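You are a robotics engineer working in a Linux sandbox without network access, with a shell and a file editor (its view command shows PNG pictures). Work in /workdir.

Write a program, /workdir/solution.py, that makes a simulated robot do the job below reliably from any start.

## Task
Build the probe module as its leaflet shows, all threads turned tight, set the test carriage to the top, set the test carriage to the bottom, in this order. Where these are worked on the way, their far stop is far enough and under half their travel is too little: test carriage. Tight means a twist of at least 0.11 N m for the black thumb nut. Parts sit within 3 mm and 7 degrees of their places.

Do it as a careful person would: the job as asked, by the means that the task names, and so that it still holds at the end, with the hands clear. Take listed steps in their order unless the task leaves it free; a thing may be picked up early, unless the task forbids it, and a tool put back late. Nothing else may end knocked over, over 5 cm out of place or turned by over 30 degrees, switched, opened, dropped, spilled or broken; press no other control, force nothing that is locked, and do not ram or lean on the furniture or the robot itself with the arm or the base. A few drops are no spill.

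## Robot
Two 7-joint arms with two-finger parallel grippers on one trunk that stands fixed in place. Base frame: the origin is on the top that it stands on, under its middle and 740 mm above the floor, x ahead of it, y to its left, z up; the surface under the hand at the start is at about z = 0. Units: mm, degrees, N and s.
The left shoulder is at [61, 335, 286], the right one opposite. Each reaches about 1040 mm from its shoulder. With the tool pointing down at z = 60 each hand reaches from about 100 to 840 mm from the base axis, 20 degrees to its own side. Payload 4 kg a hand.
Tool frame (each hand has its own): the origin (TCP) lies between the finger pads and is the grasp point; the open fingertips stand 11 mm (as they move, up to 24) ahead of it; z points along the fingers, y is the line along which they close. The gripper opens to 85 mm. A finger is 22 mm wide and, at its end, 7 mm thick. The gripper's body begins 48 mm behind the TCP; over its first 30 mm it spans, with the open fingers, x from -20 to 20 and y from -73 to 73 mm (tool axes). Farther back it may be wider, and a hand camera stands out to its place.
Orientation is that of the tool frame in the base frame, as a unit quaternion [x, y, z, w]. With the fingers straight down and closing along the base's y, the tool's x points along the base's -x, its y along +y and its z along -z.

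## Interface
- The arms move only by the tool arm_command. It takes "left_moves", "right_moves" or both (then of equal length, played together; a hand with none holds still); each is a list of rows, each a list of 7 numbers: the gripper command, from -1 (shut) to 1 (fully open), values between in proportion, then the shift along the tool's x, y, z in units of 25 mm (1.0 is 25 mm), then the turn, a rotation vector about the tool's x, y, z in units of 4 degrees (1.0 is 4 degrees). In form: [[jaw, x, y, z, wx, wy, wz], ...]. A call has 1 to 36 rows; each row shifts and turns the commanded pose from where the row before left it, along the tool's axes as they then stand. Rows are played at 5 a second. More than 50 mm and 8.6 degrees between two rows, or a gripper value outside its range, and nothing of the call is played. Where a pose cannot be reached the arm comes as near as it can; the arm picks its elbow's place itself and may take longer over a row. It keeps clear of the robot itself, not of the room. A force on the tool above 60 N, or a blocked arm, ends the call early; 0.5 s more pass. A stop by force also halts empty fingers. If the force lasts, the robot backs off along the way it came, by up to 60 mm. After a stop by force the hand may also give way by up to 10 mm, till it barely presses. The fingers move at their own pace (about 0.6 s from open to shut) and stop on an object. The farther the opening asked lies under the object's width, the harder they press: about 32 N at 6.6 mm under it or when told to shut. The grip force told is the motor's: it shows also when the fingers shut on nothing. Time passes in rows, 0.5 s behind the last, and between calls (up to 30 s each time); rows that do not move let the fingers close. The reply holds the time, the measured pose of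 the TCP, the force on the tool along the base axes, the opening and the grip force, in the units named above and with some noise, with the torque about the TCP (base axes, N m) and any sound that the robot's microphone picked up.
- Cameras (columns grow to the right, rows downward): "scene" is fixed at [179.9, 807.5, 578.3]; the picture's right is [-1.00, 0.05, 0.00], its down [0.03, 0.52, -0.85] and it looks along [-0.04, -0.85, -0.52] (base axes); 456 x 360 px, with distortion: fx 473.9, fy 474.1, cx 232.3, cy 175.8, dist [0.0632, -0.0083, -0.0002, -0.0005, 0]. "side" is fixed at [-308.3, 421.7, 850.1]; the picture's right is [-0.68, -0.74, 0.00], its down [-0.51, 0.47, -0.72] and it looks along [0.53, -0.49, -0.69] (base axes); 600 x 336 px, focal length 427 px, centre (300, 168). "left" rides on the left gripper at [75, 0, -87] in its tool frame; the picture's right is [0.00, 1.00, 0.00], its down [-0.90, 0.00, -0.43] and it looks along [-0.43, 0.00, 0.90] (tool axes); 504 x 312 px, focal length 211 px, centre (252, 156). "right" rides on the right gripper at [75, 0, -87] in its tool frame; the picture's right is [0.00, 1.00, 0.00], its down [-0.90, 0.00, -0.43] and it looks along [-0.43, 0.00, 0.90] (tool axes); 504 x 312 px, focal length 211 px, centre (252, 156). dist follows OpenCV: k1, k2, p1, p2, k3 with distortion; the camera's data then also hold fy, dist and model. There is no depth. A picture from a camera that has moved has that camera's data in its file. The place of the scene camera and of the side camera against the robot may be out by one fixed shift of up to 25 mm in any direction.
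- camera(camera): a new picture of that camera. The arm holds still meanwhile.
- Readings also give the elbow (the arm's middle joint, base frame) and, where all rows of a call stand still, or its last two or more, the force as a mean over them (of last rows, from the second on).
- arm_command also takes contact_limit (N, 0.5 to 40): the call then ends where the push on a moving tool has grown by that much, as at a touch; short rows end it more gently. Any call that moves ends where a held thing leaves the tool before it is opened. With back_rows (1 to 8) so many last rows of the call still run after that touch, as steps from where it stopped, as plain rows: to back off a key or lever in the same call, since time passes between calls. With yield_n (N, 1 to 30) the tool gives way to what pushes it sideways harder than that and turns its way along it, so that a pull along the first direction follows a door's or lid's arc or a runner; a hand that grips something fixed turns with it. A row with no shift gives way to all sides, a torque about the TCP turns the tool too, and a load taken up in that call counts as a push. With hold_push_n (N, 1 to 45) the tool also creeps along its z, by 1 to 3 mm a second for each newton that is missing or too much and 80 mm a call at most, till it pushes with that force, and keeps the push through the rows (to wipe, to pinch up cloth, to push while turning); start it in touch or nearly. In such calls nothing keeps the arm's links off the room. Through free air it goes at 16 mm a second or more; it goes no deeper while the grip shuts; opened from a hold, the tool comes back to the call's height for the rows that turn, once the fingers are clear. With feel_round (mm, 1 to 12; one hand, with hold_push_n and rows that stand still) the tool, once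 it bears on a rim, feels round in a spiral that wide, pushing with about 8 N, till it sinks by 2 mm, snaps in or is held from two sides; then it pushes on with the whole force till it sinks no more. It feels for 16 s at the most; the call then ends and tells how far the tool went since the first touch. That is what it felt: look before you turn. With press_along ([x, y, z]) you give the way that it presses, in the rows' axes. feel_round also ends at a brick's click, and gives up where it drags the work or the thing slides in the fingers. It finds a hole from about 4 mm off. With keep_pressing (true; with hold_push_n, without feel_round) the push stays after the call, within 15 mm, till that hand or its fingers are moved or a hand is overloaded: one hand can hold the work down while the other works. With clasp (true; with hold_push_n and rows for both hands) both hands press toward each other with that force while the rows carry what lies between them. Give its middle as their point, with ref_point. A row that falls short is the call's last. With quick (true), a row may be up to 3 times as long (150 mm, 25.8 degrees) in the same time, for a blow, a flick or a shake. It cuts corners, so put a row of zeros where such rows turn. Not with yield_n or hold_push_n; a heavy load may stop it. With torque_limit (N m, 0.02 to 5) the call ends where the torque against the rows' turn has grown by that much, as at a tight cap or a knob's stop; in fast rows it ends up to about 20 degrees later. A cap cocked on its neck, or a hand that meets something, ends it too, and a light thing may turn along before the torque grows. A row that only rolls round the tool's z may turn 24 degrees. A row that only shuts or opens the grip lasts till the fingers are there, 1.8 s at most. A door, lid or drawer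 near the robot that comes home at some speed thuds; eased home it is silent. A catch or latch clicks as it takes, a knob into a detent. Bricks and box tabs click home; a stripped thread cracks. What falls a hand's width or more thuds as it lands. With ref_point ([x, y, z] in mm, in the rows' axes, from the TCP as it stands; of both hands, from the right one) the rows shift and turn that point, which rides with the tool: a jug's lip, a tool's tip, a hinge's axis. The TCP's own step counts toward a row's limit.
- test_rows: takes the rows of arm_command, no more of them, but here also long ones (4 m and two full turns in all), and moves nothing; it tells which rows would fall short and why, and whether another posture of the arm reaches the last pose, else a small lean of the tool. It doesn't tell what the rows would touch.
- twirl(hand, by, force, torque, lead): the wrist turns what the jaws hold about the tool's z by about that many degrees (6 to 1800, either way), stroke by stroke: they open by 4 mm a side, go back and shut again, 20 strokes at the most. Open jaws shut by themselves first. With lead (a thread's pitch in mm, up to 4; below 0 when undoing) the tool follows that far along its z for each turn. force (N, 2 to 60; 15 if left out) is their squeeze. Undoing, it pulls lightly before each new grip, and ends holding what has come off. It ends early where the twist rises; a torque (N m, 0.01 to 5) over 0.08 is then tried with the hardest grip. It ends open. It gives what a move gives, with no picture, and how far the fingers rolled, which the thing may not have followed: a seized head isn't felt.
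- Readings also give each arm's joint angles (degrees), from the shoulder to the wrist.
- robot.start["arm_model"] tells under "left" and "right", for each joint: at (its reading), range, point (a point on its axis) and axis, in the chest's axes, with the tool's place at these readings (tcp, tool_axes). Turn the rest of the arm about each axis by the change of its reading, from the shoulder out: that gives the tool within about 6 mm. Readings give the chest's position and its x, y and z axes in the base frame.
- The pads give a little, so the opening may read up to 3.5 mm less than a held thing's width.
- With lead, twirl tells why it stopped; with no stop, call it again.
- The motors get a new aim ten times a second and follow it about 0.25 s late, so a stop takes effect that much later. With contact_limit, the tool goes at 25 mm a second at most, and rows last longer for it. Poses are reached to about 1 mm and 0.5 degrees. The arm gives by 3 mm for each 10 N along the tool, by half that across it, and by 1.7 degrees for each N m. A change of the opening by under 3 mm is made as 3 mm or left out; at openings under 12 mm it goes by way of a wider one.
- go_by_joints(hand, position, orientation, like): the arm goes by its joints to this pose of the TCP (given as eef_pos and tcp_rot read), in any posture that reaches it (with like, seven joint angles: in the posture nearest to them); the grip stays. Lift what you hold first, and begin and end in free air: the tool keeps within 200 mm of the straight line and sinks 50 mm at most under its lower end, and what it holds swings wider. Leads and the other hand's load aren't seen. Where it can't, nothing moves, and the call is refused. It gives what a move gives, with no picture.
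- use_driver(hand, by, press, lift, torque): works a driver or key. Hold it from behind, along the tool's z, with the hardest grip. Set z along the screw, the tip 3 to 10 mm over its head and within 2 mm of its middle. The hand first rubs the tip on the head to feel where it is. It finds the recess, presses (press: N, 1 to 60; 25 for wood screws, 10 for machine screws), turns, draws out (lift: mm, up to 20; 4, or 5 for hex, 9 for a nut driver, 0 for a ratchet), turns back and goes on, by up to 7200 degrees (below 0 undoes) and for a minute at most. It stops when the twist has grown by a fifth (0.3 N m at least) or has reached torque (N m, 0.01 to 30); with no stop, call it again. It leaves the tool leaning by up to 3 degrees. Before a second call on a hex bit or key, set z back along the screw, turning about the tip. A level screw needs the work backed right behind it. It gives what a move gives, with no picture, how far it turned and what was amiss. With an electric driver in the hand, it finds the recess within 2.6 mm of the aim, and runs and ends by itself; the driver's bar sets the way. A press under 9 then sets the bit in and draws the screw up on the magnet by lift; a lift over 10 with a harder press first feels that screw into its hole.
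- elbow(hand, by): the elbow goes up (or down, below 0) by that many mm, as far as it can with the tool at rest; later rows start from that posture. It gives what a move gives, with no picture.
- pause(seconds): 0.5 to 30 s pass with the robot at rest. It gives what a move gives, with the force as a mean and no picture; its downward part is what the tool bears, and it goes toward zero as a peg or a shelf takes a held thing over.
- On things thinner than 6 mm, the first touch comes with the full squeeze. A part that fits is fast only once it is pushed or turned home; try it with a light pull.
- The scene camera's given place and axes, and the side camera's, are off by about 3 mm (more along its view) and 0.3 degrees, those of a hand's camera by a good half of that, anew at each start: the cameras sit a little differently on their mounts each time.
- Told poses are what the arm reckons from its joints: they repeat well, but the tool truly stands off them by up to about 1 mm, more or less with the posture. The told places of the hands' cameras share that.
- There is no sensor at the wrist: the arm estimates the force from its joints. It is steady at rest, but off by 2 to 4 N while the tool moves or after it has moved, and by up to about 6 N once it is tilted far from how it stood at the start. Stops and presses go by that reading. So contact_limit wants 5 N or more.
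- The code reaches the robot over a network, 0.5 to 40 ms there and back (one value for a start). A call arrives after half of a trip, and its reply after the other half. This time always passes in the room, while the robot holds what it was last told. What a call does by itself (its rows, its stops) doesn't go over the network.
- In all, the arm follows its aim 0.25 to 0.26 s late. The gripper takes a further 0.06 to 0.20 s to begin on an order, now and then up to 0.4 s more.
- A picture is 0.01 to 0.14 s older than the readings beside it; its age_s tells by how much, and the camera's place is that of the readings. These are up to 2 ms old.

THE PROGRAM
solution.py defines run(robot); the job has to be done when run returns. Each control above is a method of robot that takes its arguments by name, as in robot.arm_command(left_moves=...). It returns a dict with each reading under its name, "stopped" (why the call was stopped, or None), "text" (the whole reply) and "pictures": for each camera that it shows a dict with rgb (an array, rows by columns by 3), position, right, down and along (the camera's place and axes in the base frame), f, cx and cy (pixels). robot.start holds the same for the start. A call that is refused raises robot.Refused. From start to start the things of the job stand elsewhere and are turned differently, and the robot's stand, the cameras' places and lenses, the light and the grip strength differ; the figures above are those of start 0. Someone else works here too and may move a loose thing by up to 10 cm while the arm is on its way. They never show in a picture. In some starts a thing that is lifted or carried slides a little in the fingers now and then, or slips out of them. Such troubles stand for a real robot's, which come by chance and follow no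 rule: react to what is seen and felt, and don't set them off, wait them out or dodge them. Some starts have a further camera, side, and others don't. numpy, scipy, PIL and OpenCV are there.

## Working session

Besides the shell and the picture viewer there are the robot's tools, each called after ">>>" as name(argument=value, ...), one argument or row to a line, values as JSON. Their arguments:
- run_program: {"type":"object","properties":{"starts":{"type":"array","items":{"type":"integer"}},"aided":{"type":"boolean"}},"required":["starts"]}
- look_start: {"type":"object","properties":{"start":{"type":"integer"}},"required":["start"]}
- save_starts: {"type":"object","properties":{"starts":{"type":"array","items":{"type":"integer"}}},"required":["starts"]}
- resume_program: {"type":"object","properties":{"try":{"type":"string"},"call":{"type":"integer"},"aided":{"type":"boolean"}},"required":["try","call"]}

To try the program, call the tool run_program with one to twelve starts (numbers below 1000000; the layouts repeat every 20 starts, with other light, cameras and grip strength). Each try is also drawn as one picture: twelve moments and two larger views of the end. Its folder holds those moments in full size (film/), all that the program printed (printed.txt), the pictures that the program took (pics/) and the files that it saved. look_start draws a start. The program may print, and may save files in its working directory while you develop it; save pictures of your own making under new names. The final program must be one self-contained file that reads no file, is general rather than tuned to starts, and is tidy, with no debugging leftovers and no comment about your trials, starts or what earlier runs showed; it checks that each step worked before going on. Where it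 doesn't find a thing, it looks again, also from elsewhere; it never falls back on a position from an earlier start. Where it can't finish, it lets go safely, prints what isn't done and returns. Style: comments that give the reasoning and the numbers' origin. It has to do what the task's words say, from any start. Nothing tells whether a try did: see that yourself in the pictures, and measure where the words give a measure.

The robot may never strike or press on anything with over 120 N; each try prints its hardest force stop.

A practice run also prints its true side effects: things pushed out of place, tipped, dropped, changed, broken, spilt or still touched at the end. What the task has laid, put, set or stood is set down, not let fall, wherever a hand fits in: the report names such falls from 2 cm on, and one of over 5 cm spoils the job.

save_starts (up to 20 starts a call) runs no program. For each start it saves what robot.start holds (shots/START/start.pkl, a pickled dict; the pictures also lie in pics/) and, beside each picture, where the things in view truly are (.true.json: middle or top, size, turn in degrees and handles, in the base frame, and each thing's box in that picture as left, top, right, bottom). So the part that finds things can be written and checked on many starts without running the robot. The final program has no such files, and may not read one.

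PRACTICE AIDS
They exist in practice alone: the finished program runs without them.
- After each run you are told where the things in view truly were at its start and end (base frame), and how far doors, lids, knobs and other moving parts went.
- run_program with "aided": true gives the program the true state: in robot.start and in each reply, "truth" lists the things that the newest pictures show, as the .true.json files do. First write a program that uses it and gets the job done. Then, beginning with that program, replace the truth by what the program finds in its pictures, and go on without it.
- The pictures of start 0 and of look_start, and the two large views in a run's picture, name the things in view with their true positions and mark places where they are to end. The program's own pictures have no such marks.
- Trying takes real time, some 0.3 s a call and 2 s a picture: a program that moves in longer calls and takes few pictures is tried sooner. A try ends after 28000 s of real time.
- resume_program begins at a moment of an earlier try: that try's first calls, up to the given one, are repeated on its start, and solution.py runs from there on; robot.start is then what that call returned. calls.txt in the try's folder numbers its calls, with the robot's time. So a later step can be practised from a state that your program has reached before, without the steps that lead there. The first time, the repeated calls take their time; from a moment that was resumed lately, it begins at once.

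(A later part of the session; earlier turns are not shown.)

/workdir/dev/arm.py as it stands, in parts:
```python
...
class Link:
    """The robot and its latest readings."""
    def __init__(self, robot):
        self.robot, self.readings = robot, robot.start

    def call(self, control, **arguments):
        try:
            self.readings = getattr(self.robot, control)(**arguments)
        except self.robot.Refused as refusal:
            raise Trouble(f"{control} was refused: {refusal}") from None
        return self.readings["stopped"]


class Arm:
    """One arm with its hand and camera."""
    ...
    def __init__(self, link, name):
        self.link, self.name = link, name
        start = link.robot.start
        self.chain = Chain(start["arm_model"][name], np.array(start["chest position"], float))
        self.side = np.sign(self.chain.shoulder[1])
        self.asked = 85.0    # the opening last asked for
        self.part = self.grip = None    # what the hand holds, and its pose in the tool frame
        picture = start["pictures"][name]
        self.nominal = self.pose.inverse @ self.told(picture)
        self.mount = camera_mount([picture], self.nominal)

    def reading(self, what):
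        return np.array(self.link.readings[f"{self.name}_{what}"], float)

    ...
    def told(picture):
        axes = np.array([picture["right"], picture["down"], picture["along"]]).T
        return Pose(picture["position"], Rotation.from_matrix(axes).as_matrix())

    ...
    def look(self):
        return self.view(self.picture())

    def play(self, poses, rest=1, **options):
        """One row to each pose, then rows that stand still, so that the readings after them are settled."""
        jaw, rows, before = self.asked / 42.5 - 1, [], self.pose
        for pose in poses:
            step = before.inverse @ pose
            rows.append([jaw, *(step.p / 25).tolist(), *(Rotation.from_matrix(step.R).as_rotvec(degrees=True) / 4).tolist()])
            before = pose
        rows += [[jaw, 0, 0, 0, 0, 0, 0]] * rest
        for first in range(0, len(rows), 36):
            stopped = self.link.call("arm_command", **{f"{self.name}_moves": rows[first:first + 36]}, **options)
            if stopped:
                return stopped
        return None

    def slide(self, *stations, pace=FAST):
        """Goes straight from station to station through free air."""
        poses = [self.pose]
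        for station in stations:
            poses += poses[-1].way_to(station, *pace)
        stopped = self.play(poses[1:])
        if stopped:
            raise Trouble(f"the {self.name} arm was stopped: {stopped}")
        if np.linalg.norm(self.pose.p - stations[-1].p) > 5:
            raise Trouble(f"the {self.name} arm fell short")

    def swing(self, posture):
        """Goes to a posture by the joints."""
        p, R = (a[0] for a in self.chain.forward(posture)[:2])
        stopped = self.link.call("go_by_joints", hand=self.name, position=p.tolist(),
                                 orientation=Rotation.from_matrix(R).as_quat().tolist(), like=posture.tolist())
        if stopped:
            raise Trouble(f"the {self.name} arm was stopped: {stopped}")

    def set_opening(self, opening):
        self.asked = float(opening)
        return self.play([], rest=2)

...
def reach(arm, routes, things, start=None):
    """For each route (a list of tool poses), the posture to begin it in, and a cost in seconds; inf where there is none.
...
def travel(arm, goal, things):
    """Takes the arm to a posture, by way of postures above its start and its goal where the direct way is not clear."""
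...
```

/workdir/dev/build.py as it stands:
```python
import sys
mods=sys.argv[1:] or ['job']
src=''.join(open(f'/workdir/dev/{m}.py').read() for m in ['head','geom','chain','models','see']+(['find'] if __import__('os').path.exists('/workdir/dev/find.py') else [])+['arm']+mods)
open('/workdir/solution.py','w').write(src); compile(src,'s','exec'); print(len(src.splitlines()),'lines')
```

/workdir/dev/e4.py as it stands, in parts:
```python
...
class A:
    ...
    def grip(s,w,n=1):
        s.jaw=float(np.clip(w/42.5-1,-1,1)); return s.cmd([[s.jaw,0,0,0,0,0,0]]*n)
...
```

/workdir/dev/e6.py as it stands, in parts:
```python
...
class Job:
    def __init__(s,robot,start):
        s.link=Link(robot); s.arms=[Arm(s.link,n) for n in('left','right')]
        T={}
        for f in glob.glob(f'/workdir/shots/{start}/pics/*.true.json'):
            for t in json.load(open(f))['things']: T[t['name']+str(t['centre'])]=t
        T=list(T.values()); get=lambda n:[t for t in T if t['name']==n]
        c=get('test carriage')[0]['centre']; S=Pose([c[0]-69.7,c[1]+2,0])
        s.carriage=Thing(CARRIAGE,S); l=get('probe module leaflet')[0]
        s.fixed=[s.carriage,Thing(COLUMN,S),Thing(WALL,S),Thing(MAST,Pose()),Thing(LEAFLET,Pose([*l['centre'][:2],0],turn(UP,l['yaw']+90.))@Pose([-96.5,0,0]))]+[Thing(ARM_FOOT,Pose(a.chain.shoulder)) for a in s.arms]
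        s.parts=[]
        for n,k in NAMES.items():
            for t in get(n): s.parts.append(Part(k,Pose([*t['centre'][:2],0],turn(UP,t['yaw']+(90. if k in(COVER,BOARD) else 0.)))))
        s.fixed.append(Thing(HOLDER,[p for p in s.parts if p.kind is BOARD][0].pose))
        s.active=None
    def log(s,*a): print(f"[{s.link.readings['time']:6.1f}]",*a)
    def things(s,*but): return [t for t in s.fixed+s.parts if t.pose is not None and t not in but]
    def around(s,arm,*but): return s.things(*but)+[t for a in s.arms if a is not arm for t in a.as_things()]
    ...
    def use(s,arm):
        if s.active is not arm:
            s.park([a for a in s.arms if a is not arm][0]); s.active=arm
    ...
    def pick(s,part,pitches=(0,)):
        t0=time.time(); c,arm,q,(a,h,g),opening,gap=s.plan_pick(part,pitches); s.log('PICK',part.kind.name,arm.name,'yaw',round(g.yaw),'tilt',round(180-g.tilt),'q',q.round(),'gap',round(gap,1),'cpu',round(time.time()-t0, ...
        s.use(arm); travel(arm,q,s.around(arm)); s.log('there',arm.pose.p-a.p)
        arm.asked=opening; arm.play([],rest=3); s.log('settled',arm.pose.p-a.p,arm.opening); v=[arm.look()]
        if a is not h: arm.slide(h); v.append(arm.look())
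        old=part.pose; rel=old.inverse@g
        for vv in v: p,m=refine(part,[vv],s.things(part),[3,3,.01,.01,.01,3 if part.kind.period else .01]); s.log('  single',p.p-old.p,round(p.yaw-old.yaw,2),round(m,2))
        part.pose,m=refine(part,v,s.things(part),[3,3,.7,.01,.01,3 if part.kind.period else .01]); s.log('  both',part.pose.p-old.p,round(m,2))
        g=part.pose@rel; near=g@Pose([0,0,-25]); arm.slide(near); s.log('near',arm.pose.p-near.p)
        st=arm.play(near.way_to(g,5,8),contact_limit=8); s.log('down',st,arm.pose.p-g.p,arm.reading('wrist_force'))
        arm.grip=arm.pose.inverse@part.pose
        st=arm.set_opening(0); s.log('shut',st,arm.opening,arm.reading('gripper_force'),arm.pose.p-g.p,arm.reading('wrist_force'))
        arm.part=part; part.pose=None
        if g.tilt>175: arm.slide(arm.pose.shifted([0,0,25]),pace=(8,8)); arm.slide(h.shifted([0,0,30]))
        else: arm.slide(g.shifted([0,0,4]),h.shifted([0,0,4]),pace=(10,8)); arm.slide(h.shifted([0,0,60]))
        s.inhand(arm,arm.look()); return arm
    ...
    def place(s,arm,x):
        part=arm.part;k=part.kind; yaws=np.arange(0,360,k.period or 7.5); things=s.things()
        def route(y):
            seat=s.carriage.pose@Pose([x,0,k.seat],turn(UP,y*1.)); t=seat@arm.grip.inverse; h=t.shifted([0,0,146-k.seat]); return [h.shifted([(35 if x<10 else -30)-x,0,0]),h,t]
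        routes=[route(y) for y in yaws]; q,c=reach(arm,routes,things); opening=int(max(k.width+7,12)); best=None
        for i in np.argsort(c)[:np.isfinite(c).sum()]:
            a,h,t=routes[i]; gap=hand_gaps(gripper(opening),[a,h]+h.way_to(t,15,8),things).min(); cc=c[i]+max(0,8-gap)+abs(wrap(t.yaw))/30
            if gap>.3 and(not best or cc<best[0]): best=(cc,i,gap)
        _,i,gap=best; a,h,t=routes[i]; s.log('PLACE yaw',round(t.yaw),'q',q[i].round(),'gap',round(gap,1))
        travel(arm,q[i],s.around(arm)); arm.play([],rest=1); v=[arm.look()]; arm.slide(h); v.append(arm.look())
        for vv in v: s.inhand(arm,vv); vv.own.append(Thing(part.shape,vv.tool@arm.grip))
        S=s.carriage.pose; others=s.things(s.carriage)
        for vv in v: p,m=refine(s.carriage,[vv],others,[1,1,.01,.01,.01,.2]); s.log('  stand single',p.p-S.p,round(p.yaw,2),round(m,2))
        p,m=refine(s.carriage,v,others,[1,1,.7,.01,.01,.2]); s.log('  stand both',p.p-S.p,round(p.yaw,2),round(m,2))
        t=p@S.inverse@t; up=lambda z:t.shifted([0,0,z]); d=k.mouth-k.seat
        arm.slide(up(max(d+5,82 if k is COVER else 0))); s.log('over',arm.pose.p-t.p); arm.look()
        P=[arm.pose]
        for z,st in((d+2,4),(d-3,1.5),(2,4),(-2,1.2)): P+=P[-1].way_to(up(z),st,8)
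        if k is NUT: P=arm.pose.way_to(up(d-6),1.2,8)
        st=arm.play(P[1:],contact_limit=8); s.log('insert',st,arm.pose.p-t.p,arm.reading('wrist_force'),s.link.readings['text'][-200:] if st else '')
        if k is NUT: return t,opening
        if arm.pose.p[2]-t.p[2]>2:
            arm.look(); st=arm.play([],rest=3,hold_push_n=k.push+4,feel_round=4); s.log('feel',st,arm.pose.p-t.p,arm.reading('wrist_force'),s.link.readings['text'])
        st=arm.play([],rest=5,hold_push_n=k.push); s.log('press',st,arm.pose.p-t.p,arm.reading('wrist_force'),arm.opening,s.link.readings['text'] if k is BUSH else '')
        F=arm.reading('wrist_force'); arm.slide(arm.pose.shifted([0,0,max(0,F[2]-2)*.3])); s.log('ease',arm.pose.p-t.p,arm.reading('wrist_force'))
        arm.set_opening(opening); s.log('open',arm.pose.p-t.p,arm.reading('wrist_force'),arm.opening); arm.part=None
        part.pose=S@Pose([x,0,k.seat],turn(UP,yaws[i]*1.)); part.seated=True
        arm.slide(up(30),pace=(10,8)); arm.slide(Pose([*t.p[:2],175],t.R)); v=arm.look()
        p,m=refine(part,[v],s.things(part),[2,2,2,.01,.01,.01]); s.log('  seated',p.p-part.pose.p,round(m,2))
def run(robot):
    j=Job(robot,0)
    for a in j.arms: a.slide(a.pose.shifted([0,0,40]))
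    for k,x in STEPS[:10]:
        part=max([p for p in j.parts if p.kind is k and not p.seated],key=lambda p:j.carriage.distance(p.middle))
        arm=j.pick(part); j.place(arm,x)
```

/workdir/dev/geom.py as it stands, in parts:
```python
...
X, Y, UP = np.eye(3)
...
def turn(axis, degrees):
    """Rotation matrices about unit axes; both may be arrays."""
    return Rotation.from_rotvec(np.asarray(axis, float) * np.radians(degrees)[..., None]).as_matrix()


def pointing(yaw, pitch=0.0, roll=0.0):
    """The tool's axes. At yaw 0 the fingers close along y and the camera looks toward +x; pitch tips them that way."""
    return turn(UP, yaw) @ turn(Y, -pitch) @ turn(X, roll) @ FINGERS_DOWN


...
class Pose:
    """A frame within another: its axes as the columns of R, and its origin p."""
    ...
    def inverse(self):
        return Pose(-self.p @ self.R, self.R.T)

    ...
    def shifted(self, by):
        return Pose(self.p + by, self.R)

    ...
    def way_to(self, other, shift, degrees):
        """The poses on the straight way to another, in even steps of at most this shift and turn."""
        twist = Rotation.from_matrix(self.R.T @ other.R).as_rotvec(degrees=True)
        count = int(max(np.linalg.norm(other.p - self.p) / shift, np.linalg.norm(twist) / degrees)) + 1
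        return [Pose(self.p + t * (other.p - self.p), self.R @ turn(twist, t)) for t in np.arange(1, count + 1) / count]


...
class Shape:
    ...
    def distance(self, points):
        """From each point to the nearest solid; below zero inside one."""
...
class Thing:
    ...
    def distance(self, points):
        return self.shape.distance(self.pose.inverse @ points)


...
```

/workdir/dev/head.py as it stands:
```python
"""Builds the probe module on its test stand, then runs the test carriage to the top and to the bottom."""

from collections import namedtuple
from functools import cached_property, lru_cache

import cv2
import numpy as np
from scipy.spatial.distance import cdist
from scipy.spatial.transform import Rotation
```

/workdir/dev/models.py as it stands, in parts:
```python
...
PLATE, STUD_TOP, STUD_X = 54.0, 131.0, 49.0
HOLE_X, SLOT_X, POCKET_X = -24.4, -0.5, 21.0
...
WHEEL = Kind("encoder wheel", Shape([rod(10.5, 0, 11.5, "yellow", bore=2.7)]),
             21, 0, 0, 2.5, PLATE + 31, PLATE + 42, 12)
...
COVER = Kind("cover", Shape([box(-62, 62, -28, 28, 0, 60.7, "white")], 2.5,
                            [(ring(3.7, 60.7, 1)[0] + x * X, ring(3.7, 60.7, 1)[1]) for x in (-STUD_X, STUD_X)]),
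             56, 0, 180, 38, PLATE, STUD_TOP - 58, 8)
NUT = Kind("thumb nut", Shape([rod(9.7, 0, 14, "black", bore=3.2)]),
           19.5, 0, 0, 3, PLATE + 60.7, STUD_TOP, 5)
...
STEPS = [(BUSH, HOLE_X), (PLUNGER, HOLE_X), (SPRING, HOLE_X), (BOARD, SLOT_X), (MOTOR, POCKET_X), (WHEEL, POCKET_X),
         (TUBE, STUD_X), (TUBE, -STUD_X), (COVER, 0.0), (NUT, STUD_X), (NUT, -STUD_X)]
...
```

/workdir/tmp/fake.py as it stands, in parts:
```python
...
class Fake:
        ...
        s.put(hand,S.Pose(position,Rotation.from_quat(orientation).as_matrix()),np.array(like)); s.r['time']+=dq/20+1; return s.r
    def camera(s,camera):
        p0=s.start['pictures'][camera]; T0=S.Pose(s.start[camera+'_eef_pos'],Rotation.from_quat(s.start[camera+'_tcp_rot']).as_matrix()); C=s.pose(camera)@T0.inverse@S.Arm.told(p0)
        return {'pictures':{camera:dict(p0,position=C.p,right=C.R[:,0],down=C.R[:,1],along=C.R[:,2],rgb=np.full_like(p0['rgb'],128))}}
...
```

View /workdir/tmp/a.png

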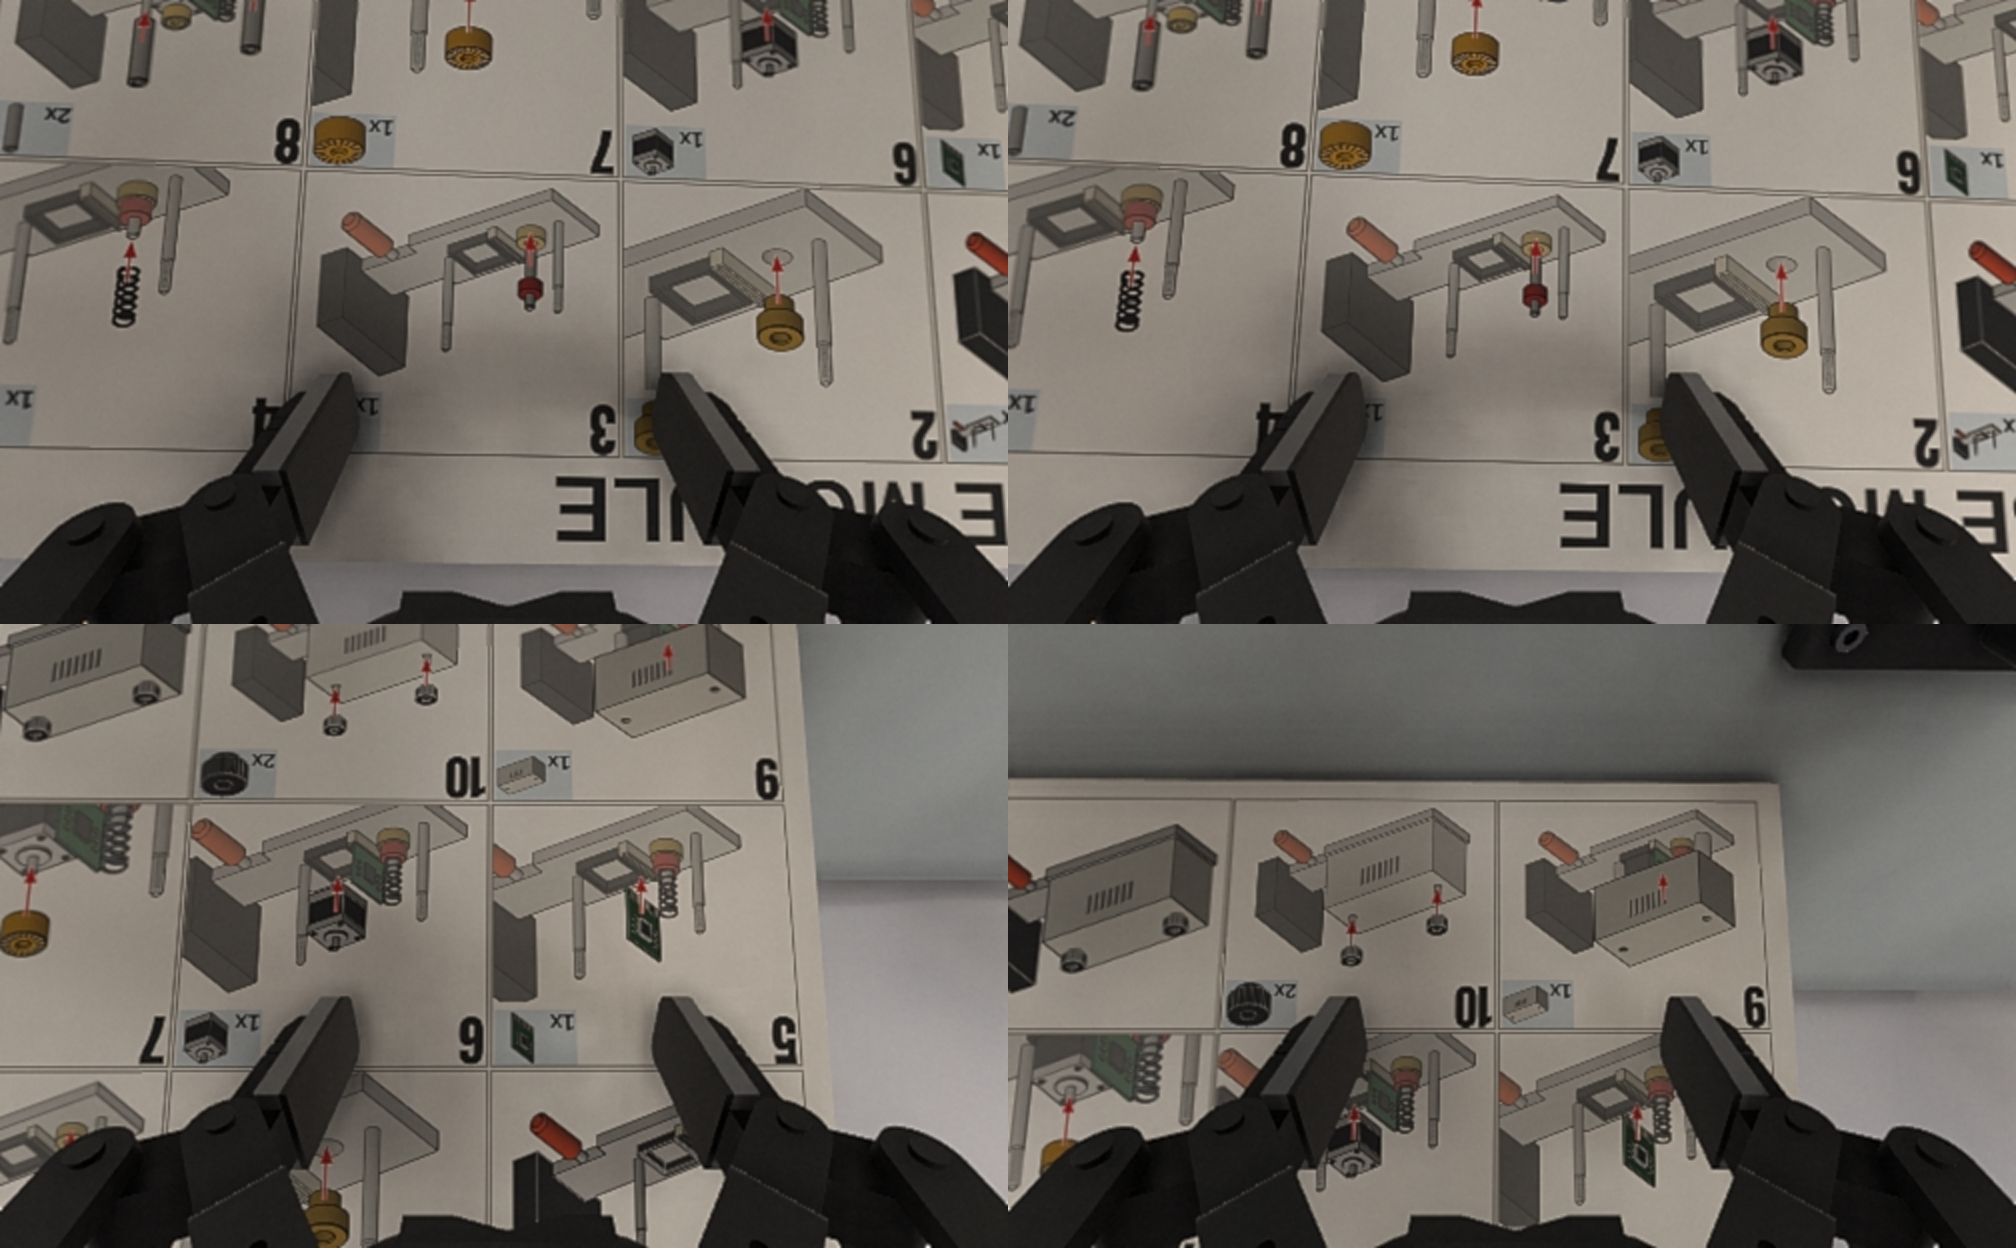

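```bash
cd /workdir/dev; python - <<'E'
s=open('arm.py').read()
s=s.replace('''        self.robot, self.readings = robot, robot.start
''','''        self.robot, self.start, self.readings = robot, robot.start, robot.start
''').replace("start = link.robot.start","start = link.start")
s=s.replace('''        picture = start["pictures"][name]
        self.nominal = self.pose.inverse @ self.told(picture)''','''        self.aim = self.pose    # the pose last commanded, which rows count from
        picture = start["pictures"][name]
        self.nominal = self.pose.inverse @ self.told(picture)''')
s=s.replace('''        jaw, rows, before = self.asked / 42.5 - 1, [], self.pose
        for pose in poses:
            step = before.inverse @ pose
''','''        jaw, rows = self.asked / 42.5 - 1, []
        for pose in poses:
            step = self.aim.inverse @ pose
''').replace("            before = pose\n","            self.aim = pose\n")
s=s.replace('''            if stopped:
                return stopped
        return None
''','''            if stopped or "hold_push_n" in options:
                self.aim = self.pose
                return stopped
        return None
''').replace("        poses = [self.pose]\n","        poses = [self.aim]\n")
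s=s.replace('''like=posture.tolist())
''','''like=posture.tolist())
        self.aim = self.pose if stopped else Pose(p, R)
''')
open('arm.py','w').write(s)
s=open('e6.py').read()
s=s.replace("s.link=Link(robot); s.arms=[Arm(s.link,n) for n in('left','right')]","""s.link=Link(robot); s.link.start=s.link.readings=pickle.load(open(f'/workdir/shots/{start}/start.pkl','rb')); s.arms=[Arm(s.link,n) for n in('left','right')]
        if 'left_eef_pos' in robot.start: s.link.readings=robot.start
        else: s.link.call('pause',seconds=.5)
        for a in s.arms: a.aim=a.pose; a.asked=min(85,a.opening)""")
s=s.replace("arm.grip=arm.pose.inverse@part.pose","arm.grip=arm.pose.inverse@part.pose; arm.grip=Pose(arm.grip.p*[1,0,1],(g.inverse@part.pose).R)")
s=s.replace("P=[arm.pose]","P=[arm.aim]").replace("P=arm.pose.way_to(up(d-6),1.2,8)","P=[arm.aim]+arm.aim.way_to(up(d-6),1.2,8)")
s=s[:s.index('def run(robot)')]
open('e6.py','w').write(s)
E
cat > e7.py <<'E'
def setup(robot,n):
    j=Job(robot,0)
    for k,x in STEPS[:n]:
        part=max([p for p in j.parts if p.kind is k and not p.seated],key=lambda p:j.carriage.distance(p.middle))
        part.pose=j.carriage.pose@Pose([x,0,k.seat+(4 if k is WHEEL else 0)]); part.seated=True
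    return j
def goto(j,arm,P):
    q,c=reach(arm,[[P]],j.things()); print('cost',c); travel(arm,q[0],j.around(arm)); arm.play([],rest=1)
def run(robot):
    j=setup(robot,8); L,R=j.arms; j.active=L; S=j.carriage.pose
    cover=[p for p in j.parts if p.kind is COVER][0]; cover.pose=Pose([190,-350,0],turn(UP,147+90.))
    t=S@Pose([POCKET_X,0,101+24+6],pointing(0.)); L.set_opening(10); goto(j,L,t.shifted([0,0,50])); L.slide(t)
    st=L.play(t.way_to(t.shifted([0,0,-9]),1.2,8),contact_limit=6); j.log('touch',L.pose.p-S.p,L.reading('wrist_force'))
    for f in(10,20,35):
        L.play([],rest=8,hold_push_n=f); j.log('push',f,L.pose.p-S.p,L.reading('wrist_force'))
    L.slide(t.shifted([0,0,60])); j.use(R); R.set_opening(85)
    for P in(Pose([10,-75,95],pointing(90.,50.)),Pose([-5,-65,75],pointing(90.,58.))):
        goto(j,R,S@P); R.look()
    arm=j.pick(cover); j.place(arm,0.)
    nut=max([p for p in j.parts if p.kind is NUT],key=lambda p:j.carriage.distance(p.middle)); arm=j.pick(nut); j.place(arm,-STUD_X); arm.look()
E
python build.py e6 e7; cd ../tmp; sed -i 's/    def camera(s,camera):/    def pause(s,seconds): return s.r\n    def camera(s,camera):/' fake.py; export OMP_NUM_THREADS=1 OPENBLAS_NUM_THREADS=1; python fake.py 2>&1 | grep -E "PICK|PLACE|!!!|Error|line|Trouble|cost|^[0-9]"
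```

```text
884 lines
cost [0.81]
cost [inf]
  !!! joint limit right [ 65.  76.  84. 144. -98. 124. -14.]
  !!! joint limit right [ 65.  76.  84. 144. -98. 124. -14.]
cost [inf]
  !!! joint limit right [  61.   86.   74.  147. -105.  136.   -5.]
  !!! joint limit right [  61.   86.   74.  147. -105.  136.   -5.]
  File "/workdir/tmp/fake.py", line 34, in <module>
  File "/workdir/solution.py", line 883, in run
  File "/workdir/solution.py", line 816, in pick
    t0=time.time(); c,arm,q,(a,h,g),opening,gap=s.plan_pick(part,pitches); s.log('PICK',part.kind.name,arm.name,'yaw',round(g.yaw),'tilt',round(180-g.tilt),'q',q.round(),'gap',round(gap,1),'cpu',round(time.time()-t0,1))
TypeError: cannot unpack non-iterable NoneType object
```

```bash
cd /workdir && ls && ls dev tmp runs && cat build.py && cat dev/head.py dev/geom.py
```

```text
dev
pics
runs
shots
solution.py
start0
tmp
dev:
arm.py
base0.py
build.py
chain.py
e1.py
e2.py
e3.py
e4.py
e5.py
e6.py
e7.py
geom.py
head.py
kin.py
models.py
see.py
shape.py

runs:
002_start0
003_start0
004_start0
005_start0
006_start0
008_start0

tmp:
a.png
b.png
c.png
cal.py
crop.py
fake.py
geo.py
lib.py
rect.py
stand.pkl
stand2.pkl
t1.py
t10.py
t11.py
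t12.py
t13.py
t2.py
t3.py
t4.py
t5.py
t6.py
t7.py
t8.py
t9.py
up.pycat: build.py: No such file or directory
```

```bash
cd /workdir && cat dev/chain.py dev/models.py
```

```text
# ----------------------------------------------------------------------------- kinematics

class Chain:
    """Kinematics of one arm, from the model that the robot tells at the start."""

    def __init__(self, model, chest):
        self.at = np.array(model["at"], float)
        self.range = np.array(model["range"], float)
        self.points = np.array(model["point"], float) + chest
        self.axes = unit(model["axis"])
        self.tcp = np.array(model["tcp"], float) + chest
        self.tool = Rotation.from_matrix(np.array(model["tool_axes"], float).T).as_matrix()
        self.shoulder = self.points[1]
        self.upper = np.linalg.norm(self.points[3] - self.points[1])
        self.fore = np.linalg.norm(self.points[5] - self.points[3])
        self.hand = np.linalg.norm(self.tcp - self.points[5])
        self.sense = -np.sign(self.axes[0, 2])

    def forward(self, q):
        q = np.atleast_2d(q)
        R = np.broadcast_to(np.eye(3), (len(q), 3, 3))
        t = np.zeros((len(q), 3))
        points, axes = [], []
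        for j in range(7):
            points.append(R @ self.points[j] + t)
            axes.append(R @ self.axes[j])
            R = R @ turn(self.axes[j], q[:, j] - self.at[j])
            t = points[-1] - R @ self.points[j]
        return R @ self.tcp + t, R @ self.tool, np.stack(points, 1), np.stack(axes, 1)

    def settle(self, q, p, R, rounds=4):
        q = np.array(np.atleast_2d(q), float)
        for i in range(rounds + 1):
            tcp, tool, points, axes = self.forward(q)
            error = np.hstack([p - tcp, 300 * Rotation.from_matrix(R @ tool.transpose(0, 2, 1)).as_rotvec()])
            if i < rounds:
                J = np.concatenate([np.cross(axes, tcp[:, None] - points), 300 * axes], 2)
                step = J @ np.linalg.solve(J.transpose(0, 2, 1) @ J + 25 * np.eye(6), error[..., None])
                q += np.clip(np.degrees(step[..., 0]), -15, 15)
        return q, np.linalg.norm(error, axis=1)

    def postures(self, p, R, swivel):
        z = R[:, :, 2]
        reach = p - self.hand * z - self.shoulder
        d = np.linalg.norm(reach, axis=1, keepdims=True)
        n = reach / d
        along = np.clip((d ** 2 + self.upper ** 2 - self.fore ** 2) / (2 * d), -self.upper, self.upper - 1)
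        up = unit(UP - n * n[:, 2:])
        s = np.radians(swivel)[:, None]
        elbow = n * along + np.sqrt(self.upper ** 2 - along ** 2) * (np.cos(s) * up + np.sin(s) * np.cross(n, up))
        u, f = unit(elbow), unit(reach - elbow)
        a2, a4, a6 = unit(np.cross(UP, u)), unit(np.cross(u, f)), unit(np.cross(f, z))

        def between(a, b, about):
            return np.degrees(np.arctan2((np.cross(a, b) * about).sum(-1), (a * b).sum(-1)))

        k = self.sense
        q = np.stack([between(np.array([0.0, 1, 0]), a2, -k * UP), between(UP, u, a2), between(a2, a4, k * u),
                      between(u, f, a4), between(a4, a6, k * f), between(f, z, a6),
                      wrap(between(a6, R[:, :, 1], k * z) + 180)], 1)
        back = np.abs(q[:, 2]) > 100
        q[back, :3] = wrap(q[back, :3] * [1, -1, 1] + [180, 0, 180])
        return self.settle(q, p, R)


# ----------------------------------------------------------------------------- what there is
# All sizes were measured on the things themselves, in close pictures from the hand cameras.

# The test stand's frame has its origin on the bench under the middle of the carriage's plate, x toward the column.
PLATE, STUD_TOP, STUD_X = 54.0, 131.0, 49.0
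HOLE_X, SLOT_X, POCKET_X = -24.4, -0.5, 21.0
HANDLE = np.array([84.0, -58.0, 50.5])
TRAVEL = 150.0

CARRIAGE = Shape([
    box(-64, 64, -31, 31, 44.5, PLATE),
    box(SLOT_X - 4.1, SLOT_X + 4.1, -21.2, 21.2, PLATE, 63.3, well=(1.5, 18.7)),
    box(POCKET_X - 17.4, POCKET_X + 17.4, -17.4, 17.4, PLATE, 61.5, well=(14.4, 14.4)),
    rod(3.1, PLATE, STUD_TOP, at=(-STUD_X, 0)),
    rod(3.1, PLATE, STUD_TOP, at=(STUD_X, 0)),
    box(64, 112.4, -20.3, 20.3, 44.5, 53.3),
    box(112.4, 133.7, -39.5, 39.5, 44.5, 103, "black"),
    rod(7.7, 33.8, 77.3, "red", at=HANDLE[[0, 2]], axes=turn(X, 90)),
], 2.5, marks=[(ring(7.15, PLATE, 1.5)[0] + HOLE_X * X, ring(7.15, PLATE, 1.5)[1])])

COLUMN = Shape([
    box(95.5, 170, -60, 60, 0, 9.6, "black"),
    box(141, 158, -25, 25, 9.6, 275, "black"),
    box(112.4, 163.5, -42, 42, 275, 283.5, "black"),
    rod(5, 9.6, 275, at=(125, 28)),
    rod(5, 9.6, 275, at=(125, -28)),
], 4)

# The stand is bolted to its bench, half a metre from the wall that the bench ends at.
WALL = Shape([box(-700, 600, -600, -500, 0, 1200)], 400)

# A card that leans back by 30 degrees from its foot.
LEAFLET = Shape([box(0, 2, -210, 210, 0, 306, "white", axes=turn(Y, 30))], 8)

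# What the robot itself has on the bench, in the base frame: the mast with its bracket, and the arms' feet.
MAST = Shape([rod(54, 0, 70), box(-80, 72, -54, 54, 70, 104), box(-300, 10, -35, 35, 104, 900)], 15)
ARM_FOOT = Shape([rod(56, -290, 55)], 15)

# The wooden holder's frame is that of the sensor board that stands in it.
HOLDER = Shape([
    box(-7.7, 7.7, -25, 25, 0, 14, "wood", well=(2.4, 19.9)),
    box(-60, -7.7, -18, 18, 0, 5.3, "wood"),
    box(-96, -60, -18, 18, 0, 24, "wood"),
], 2.5, marks=[(ring(4.9, 24, 1.5)[0] - 78 * X, ring(4.9, 24, 1.5)[1])])

# A part's frame has its origin in the middle of its underside and is turned as the stand's is once it is in place.
#   width, heading: the size across the fingers, and the hand's yaw in the part's frame for that grip
#   period: the turn that leaves it the same (0 for a round one)
#   low: how far down the fingertips may go, so that they stay clear of the plate when it is home
#   seat, mouth: the height of its origin when home, and when it first meets what takes it
#   push: the force that brings it home, in N
Kind = namedtuple("Kind", "name shape width heading period low seat mouth push")

BUSH = Kind("guide bush", Shape([rod(10.7, 10, 20, "yellow", bore=4.4), rod(6.7, 0, 10, "yellow")]),
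            21.5, 0, 0, 12, PLATE - 10, PLATE, 15)
PLUNGER = Kind("plunger", Shape([rod(8.8, 35, 45, "red"), rod(3.9, 0, 35), rod(3.4, 45, 56)]),
               18, 0, 0, 36.5, PLATE - 25, PLATE + 10, 6)
SPRING = Kind("spring", Shape([rod(6.1, 0, 34, "blue", bore=4.7)]),
              12, 0, 0, 10, PLATE + 20, PLATE + 31, 5)
BOARD = Kind("sensor board", Shape([box(-0.8, 0.8, -18, 18, 0, 40, "green"), box(-3, -0.8, -5.8, 5.8, 19, 31.4)]),
             36, 0, 360, 19, PLATE, 63.3, 15)
MOTOR = Kind("motor", Shape([box(-13.4, 13.4, -13.4, 13.4, 5.5, 24, "black"), box(-13.6, 13.6, -13.6, 13.6, 24, 30),
                             box(-13.6, 13.6, -13.6, 13.6, 0, 5.5), rod(8.4, 30, 31), rod(2.5, 31, 42)]),
             27.5, 0, 90, 13, PLATE, 61.5, 12)
WHEEL = Kind("encoder wheel", Shape([rod(10.5, 0, 11.5, "yellow", bore=2.7)]),
             21, 0, 0, 2.5, PLATE + 31, PLATE + 42, 12)
TUBE = Kind("spacer tube", Shape([rod(7.45, 0, 58, "steel", bore=3.75)]),
            15, 0, 0, 34, PLATE, STUD_TOP, 6)
COVER = Kind("cover", Shape([box(-62, 62, -28, 28, 0, 60.7, "white")], 2.5,
                            [(ring(3.7, 60.7, 1)[0] + x * X, ring(3.7, 60.7, 1)[1]) for x in (-STUD_X, STUD_X)]),
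             56, 0, 180, 38, PLATE, STUD_TOP - 58, 8)
NUT = Kind("thumb nut", Shape([rod(9.7, 0, 14, "black", bore=3.2)]),
           19.5, 0, 0, 3, PLATE + 60.7, STUD_TOP, 5)

# The leaflet's steps 2 to 10: each part, and how far along the plate it goes.
STEPS = [(BUSH, HOLE_X), (PLUNGER, HOLE_X), (SPRING, HOLE_X), (BOARD, SLOT_X), (MOTOR, POCKET_X), (WHEEL, POCKET_X),
         (TUBE, STUD_X), (TUBE, -STUD_X), (COVER, 0.0), (NUT, STUD_X), (NUT, -STUD_X)]


class Part(Thing):
    def __init__(self, kind, pose=None):
        super().__init__(kind.shape, pose)
        self.kind = kind
        self.seated = False


def fingertip(opening):
    """How far the fingertips stand ahead of the TCP: the fingers swing on links of 57.5 mm."""
    return np.sqrt(57.5 ** 2 - (opening / 2 - 5.7) ** 2) - 33


@lru_cache(None)
def gripper(opening):
    """The hand in the tool frame: pads, knuckles and linkage, then the body, its plug, the camera and the wrist's camera."""
    h, t = opening / 2, fingertip(opening)
    solids = []
    for side in (1, -1):
        solids += [box(-11, 11, side * h, side * (h + 7), t - 37.5, t),
                   box(-9, 9, side * (h + 7), side * (h + 13), t - 40, t - 15),
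                   box(-20, 20, side * (h + 1), side * (h + 16), -60, t - 37),
                   box(-14, 14, side * (h + 16), side * (h + 32), -70, t - 42)]
    wide = max(63, h + 32)
    solids += [box(-20, 20, -wide, wide, -100, -48), rod(38, -190, -100), box(-55, -30, -17, 17, -116, -80),
               box(65, 98, -12, 12, -112, -80), box(38, 65, -8, 8, -126, -98), box(38, 81, -45, 45, -163, -135)]
    return Shape(solids, 6)
```

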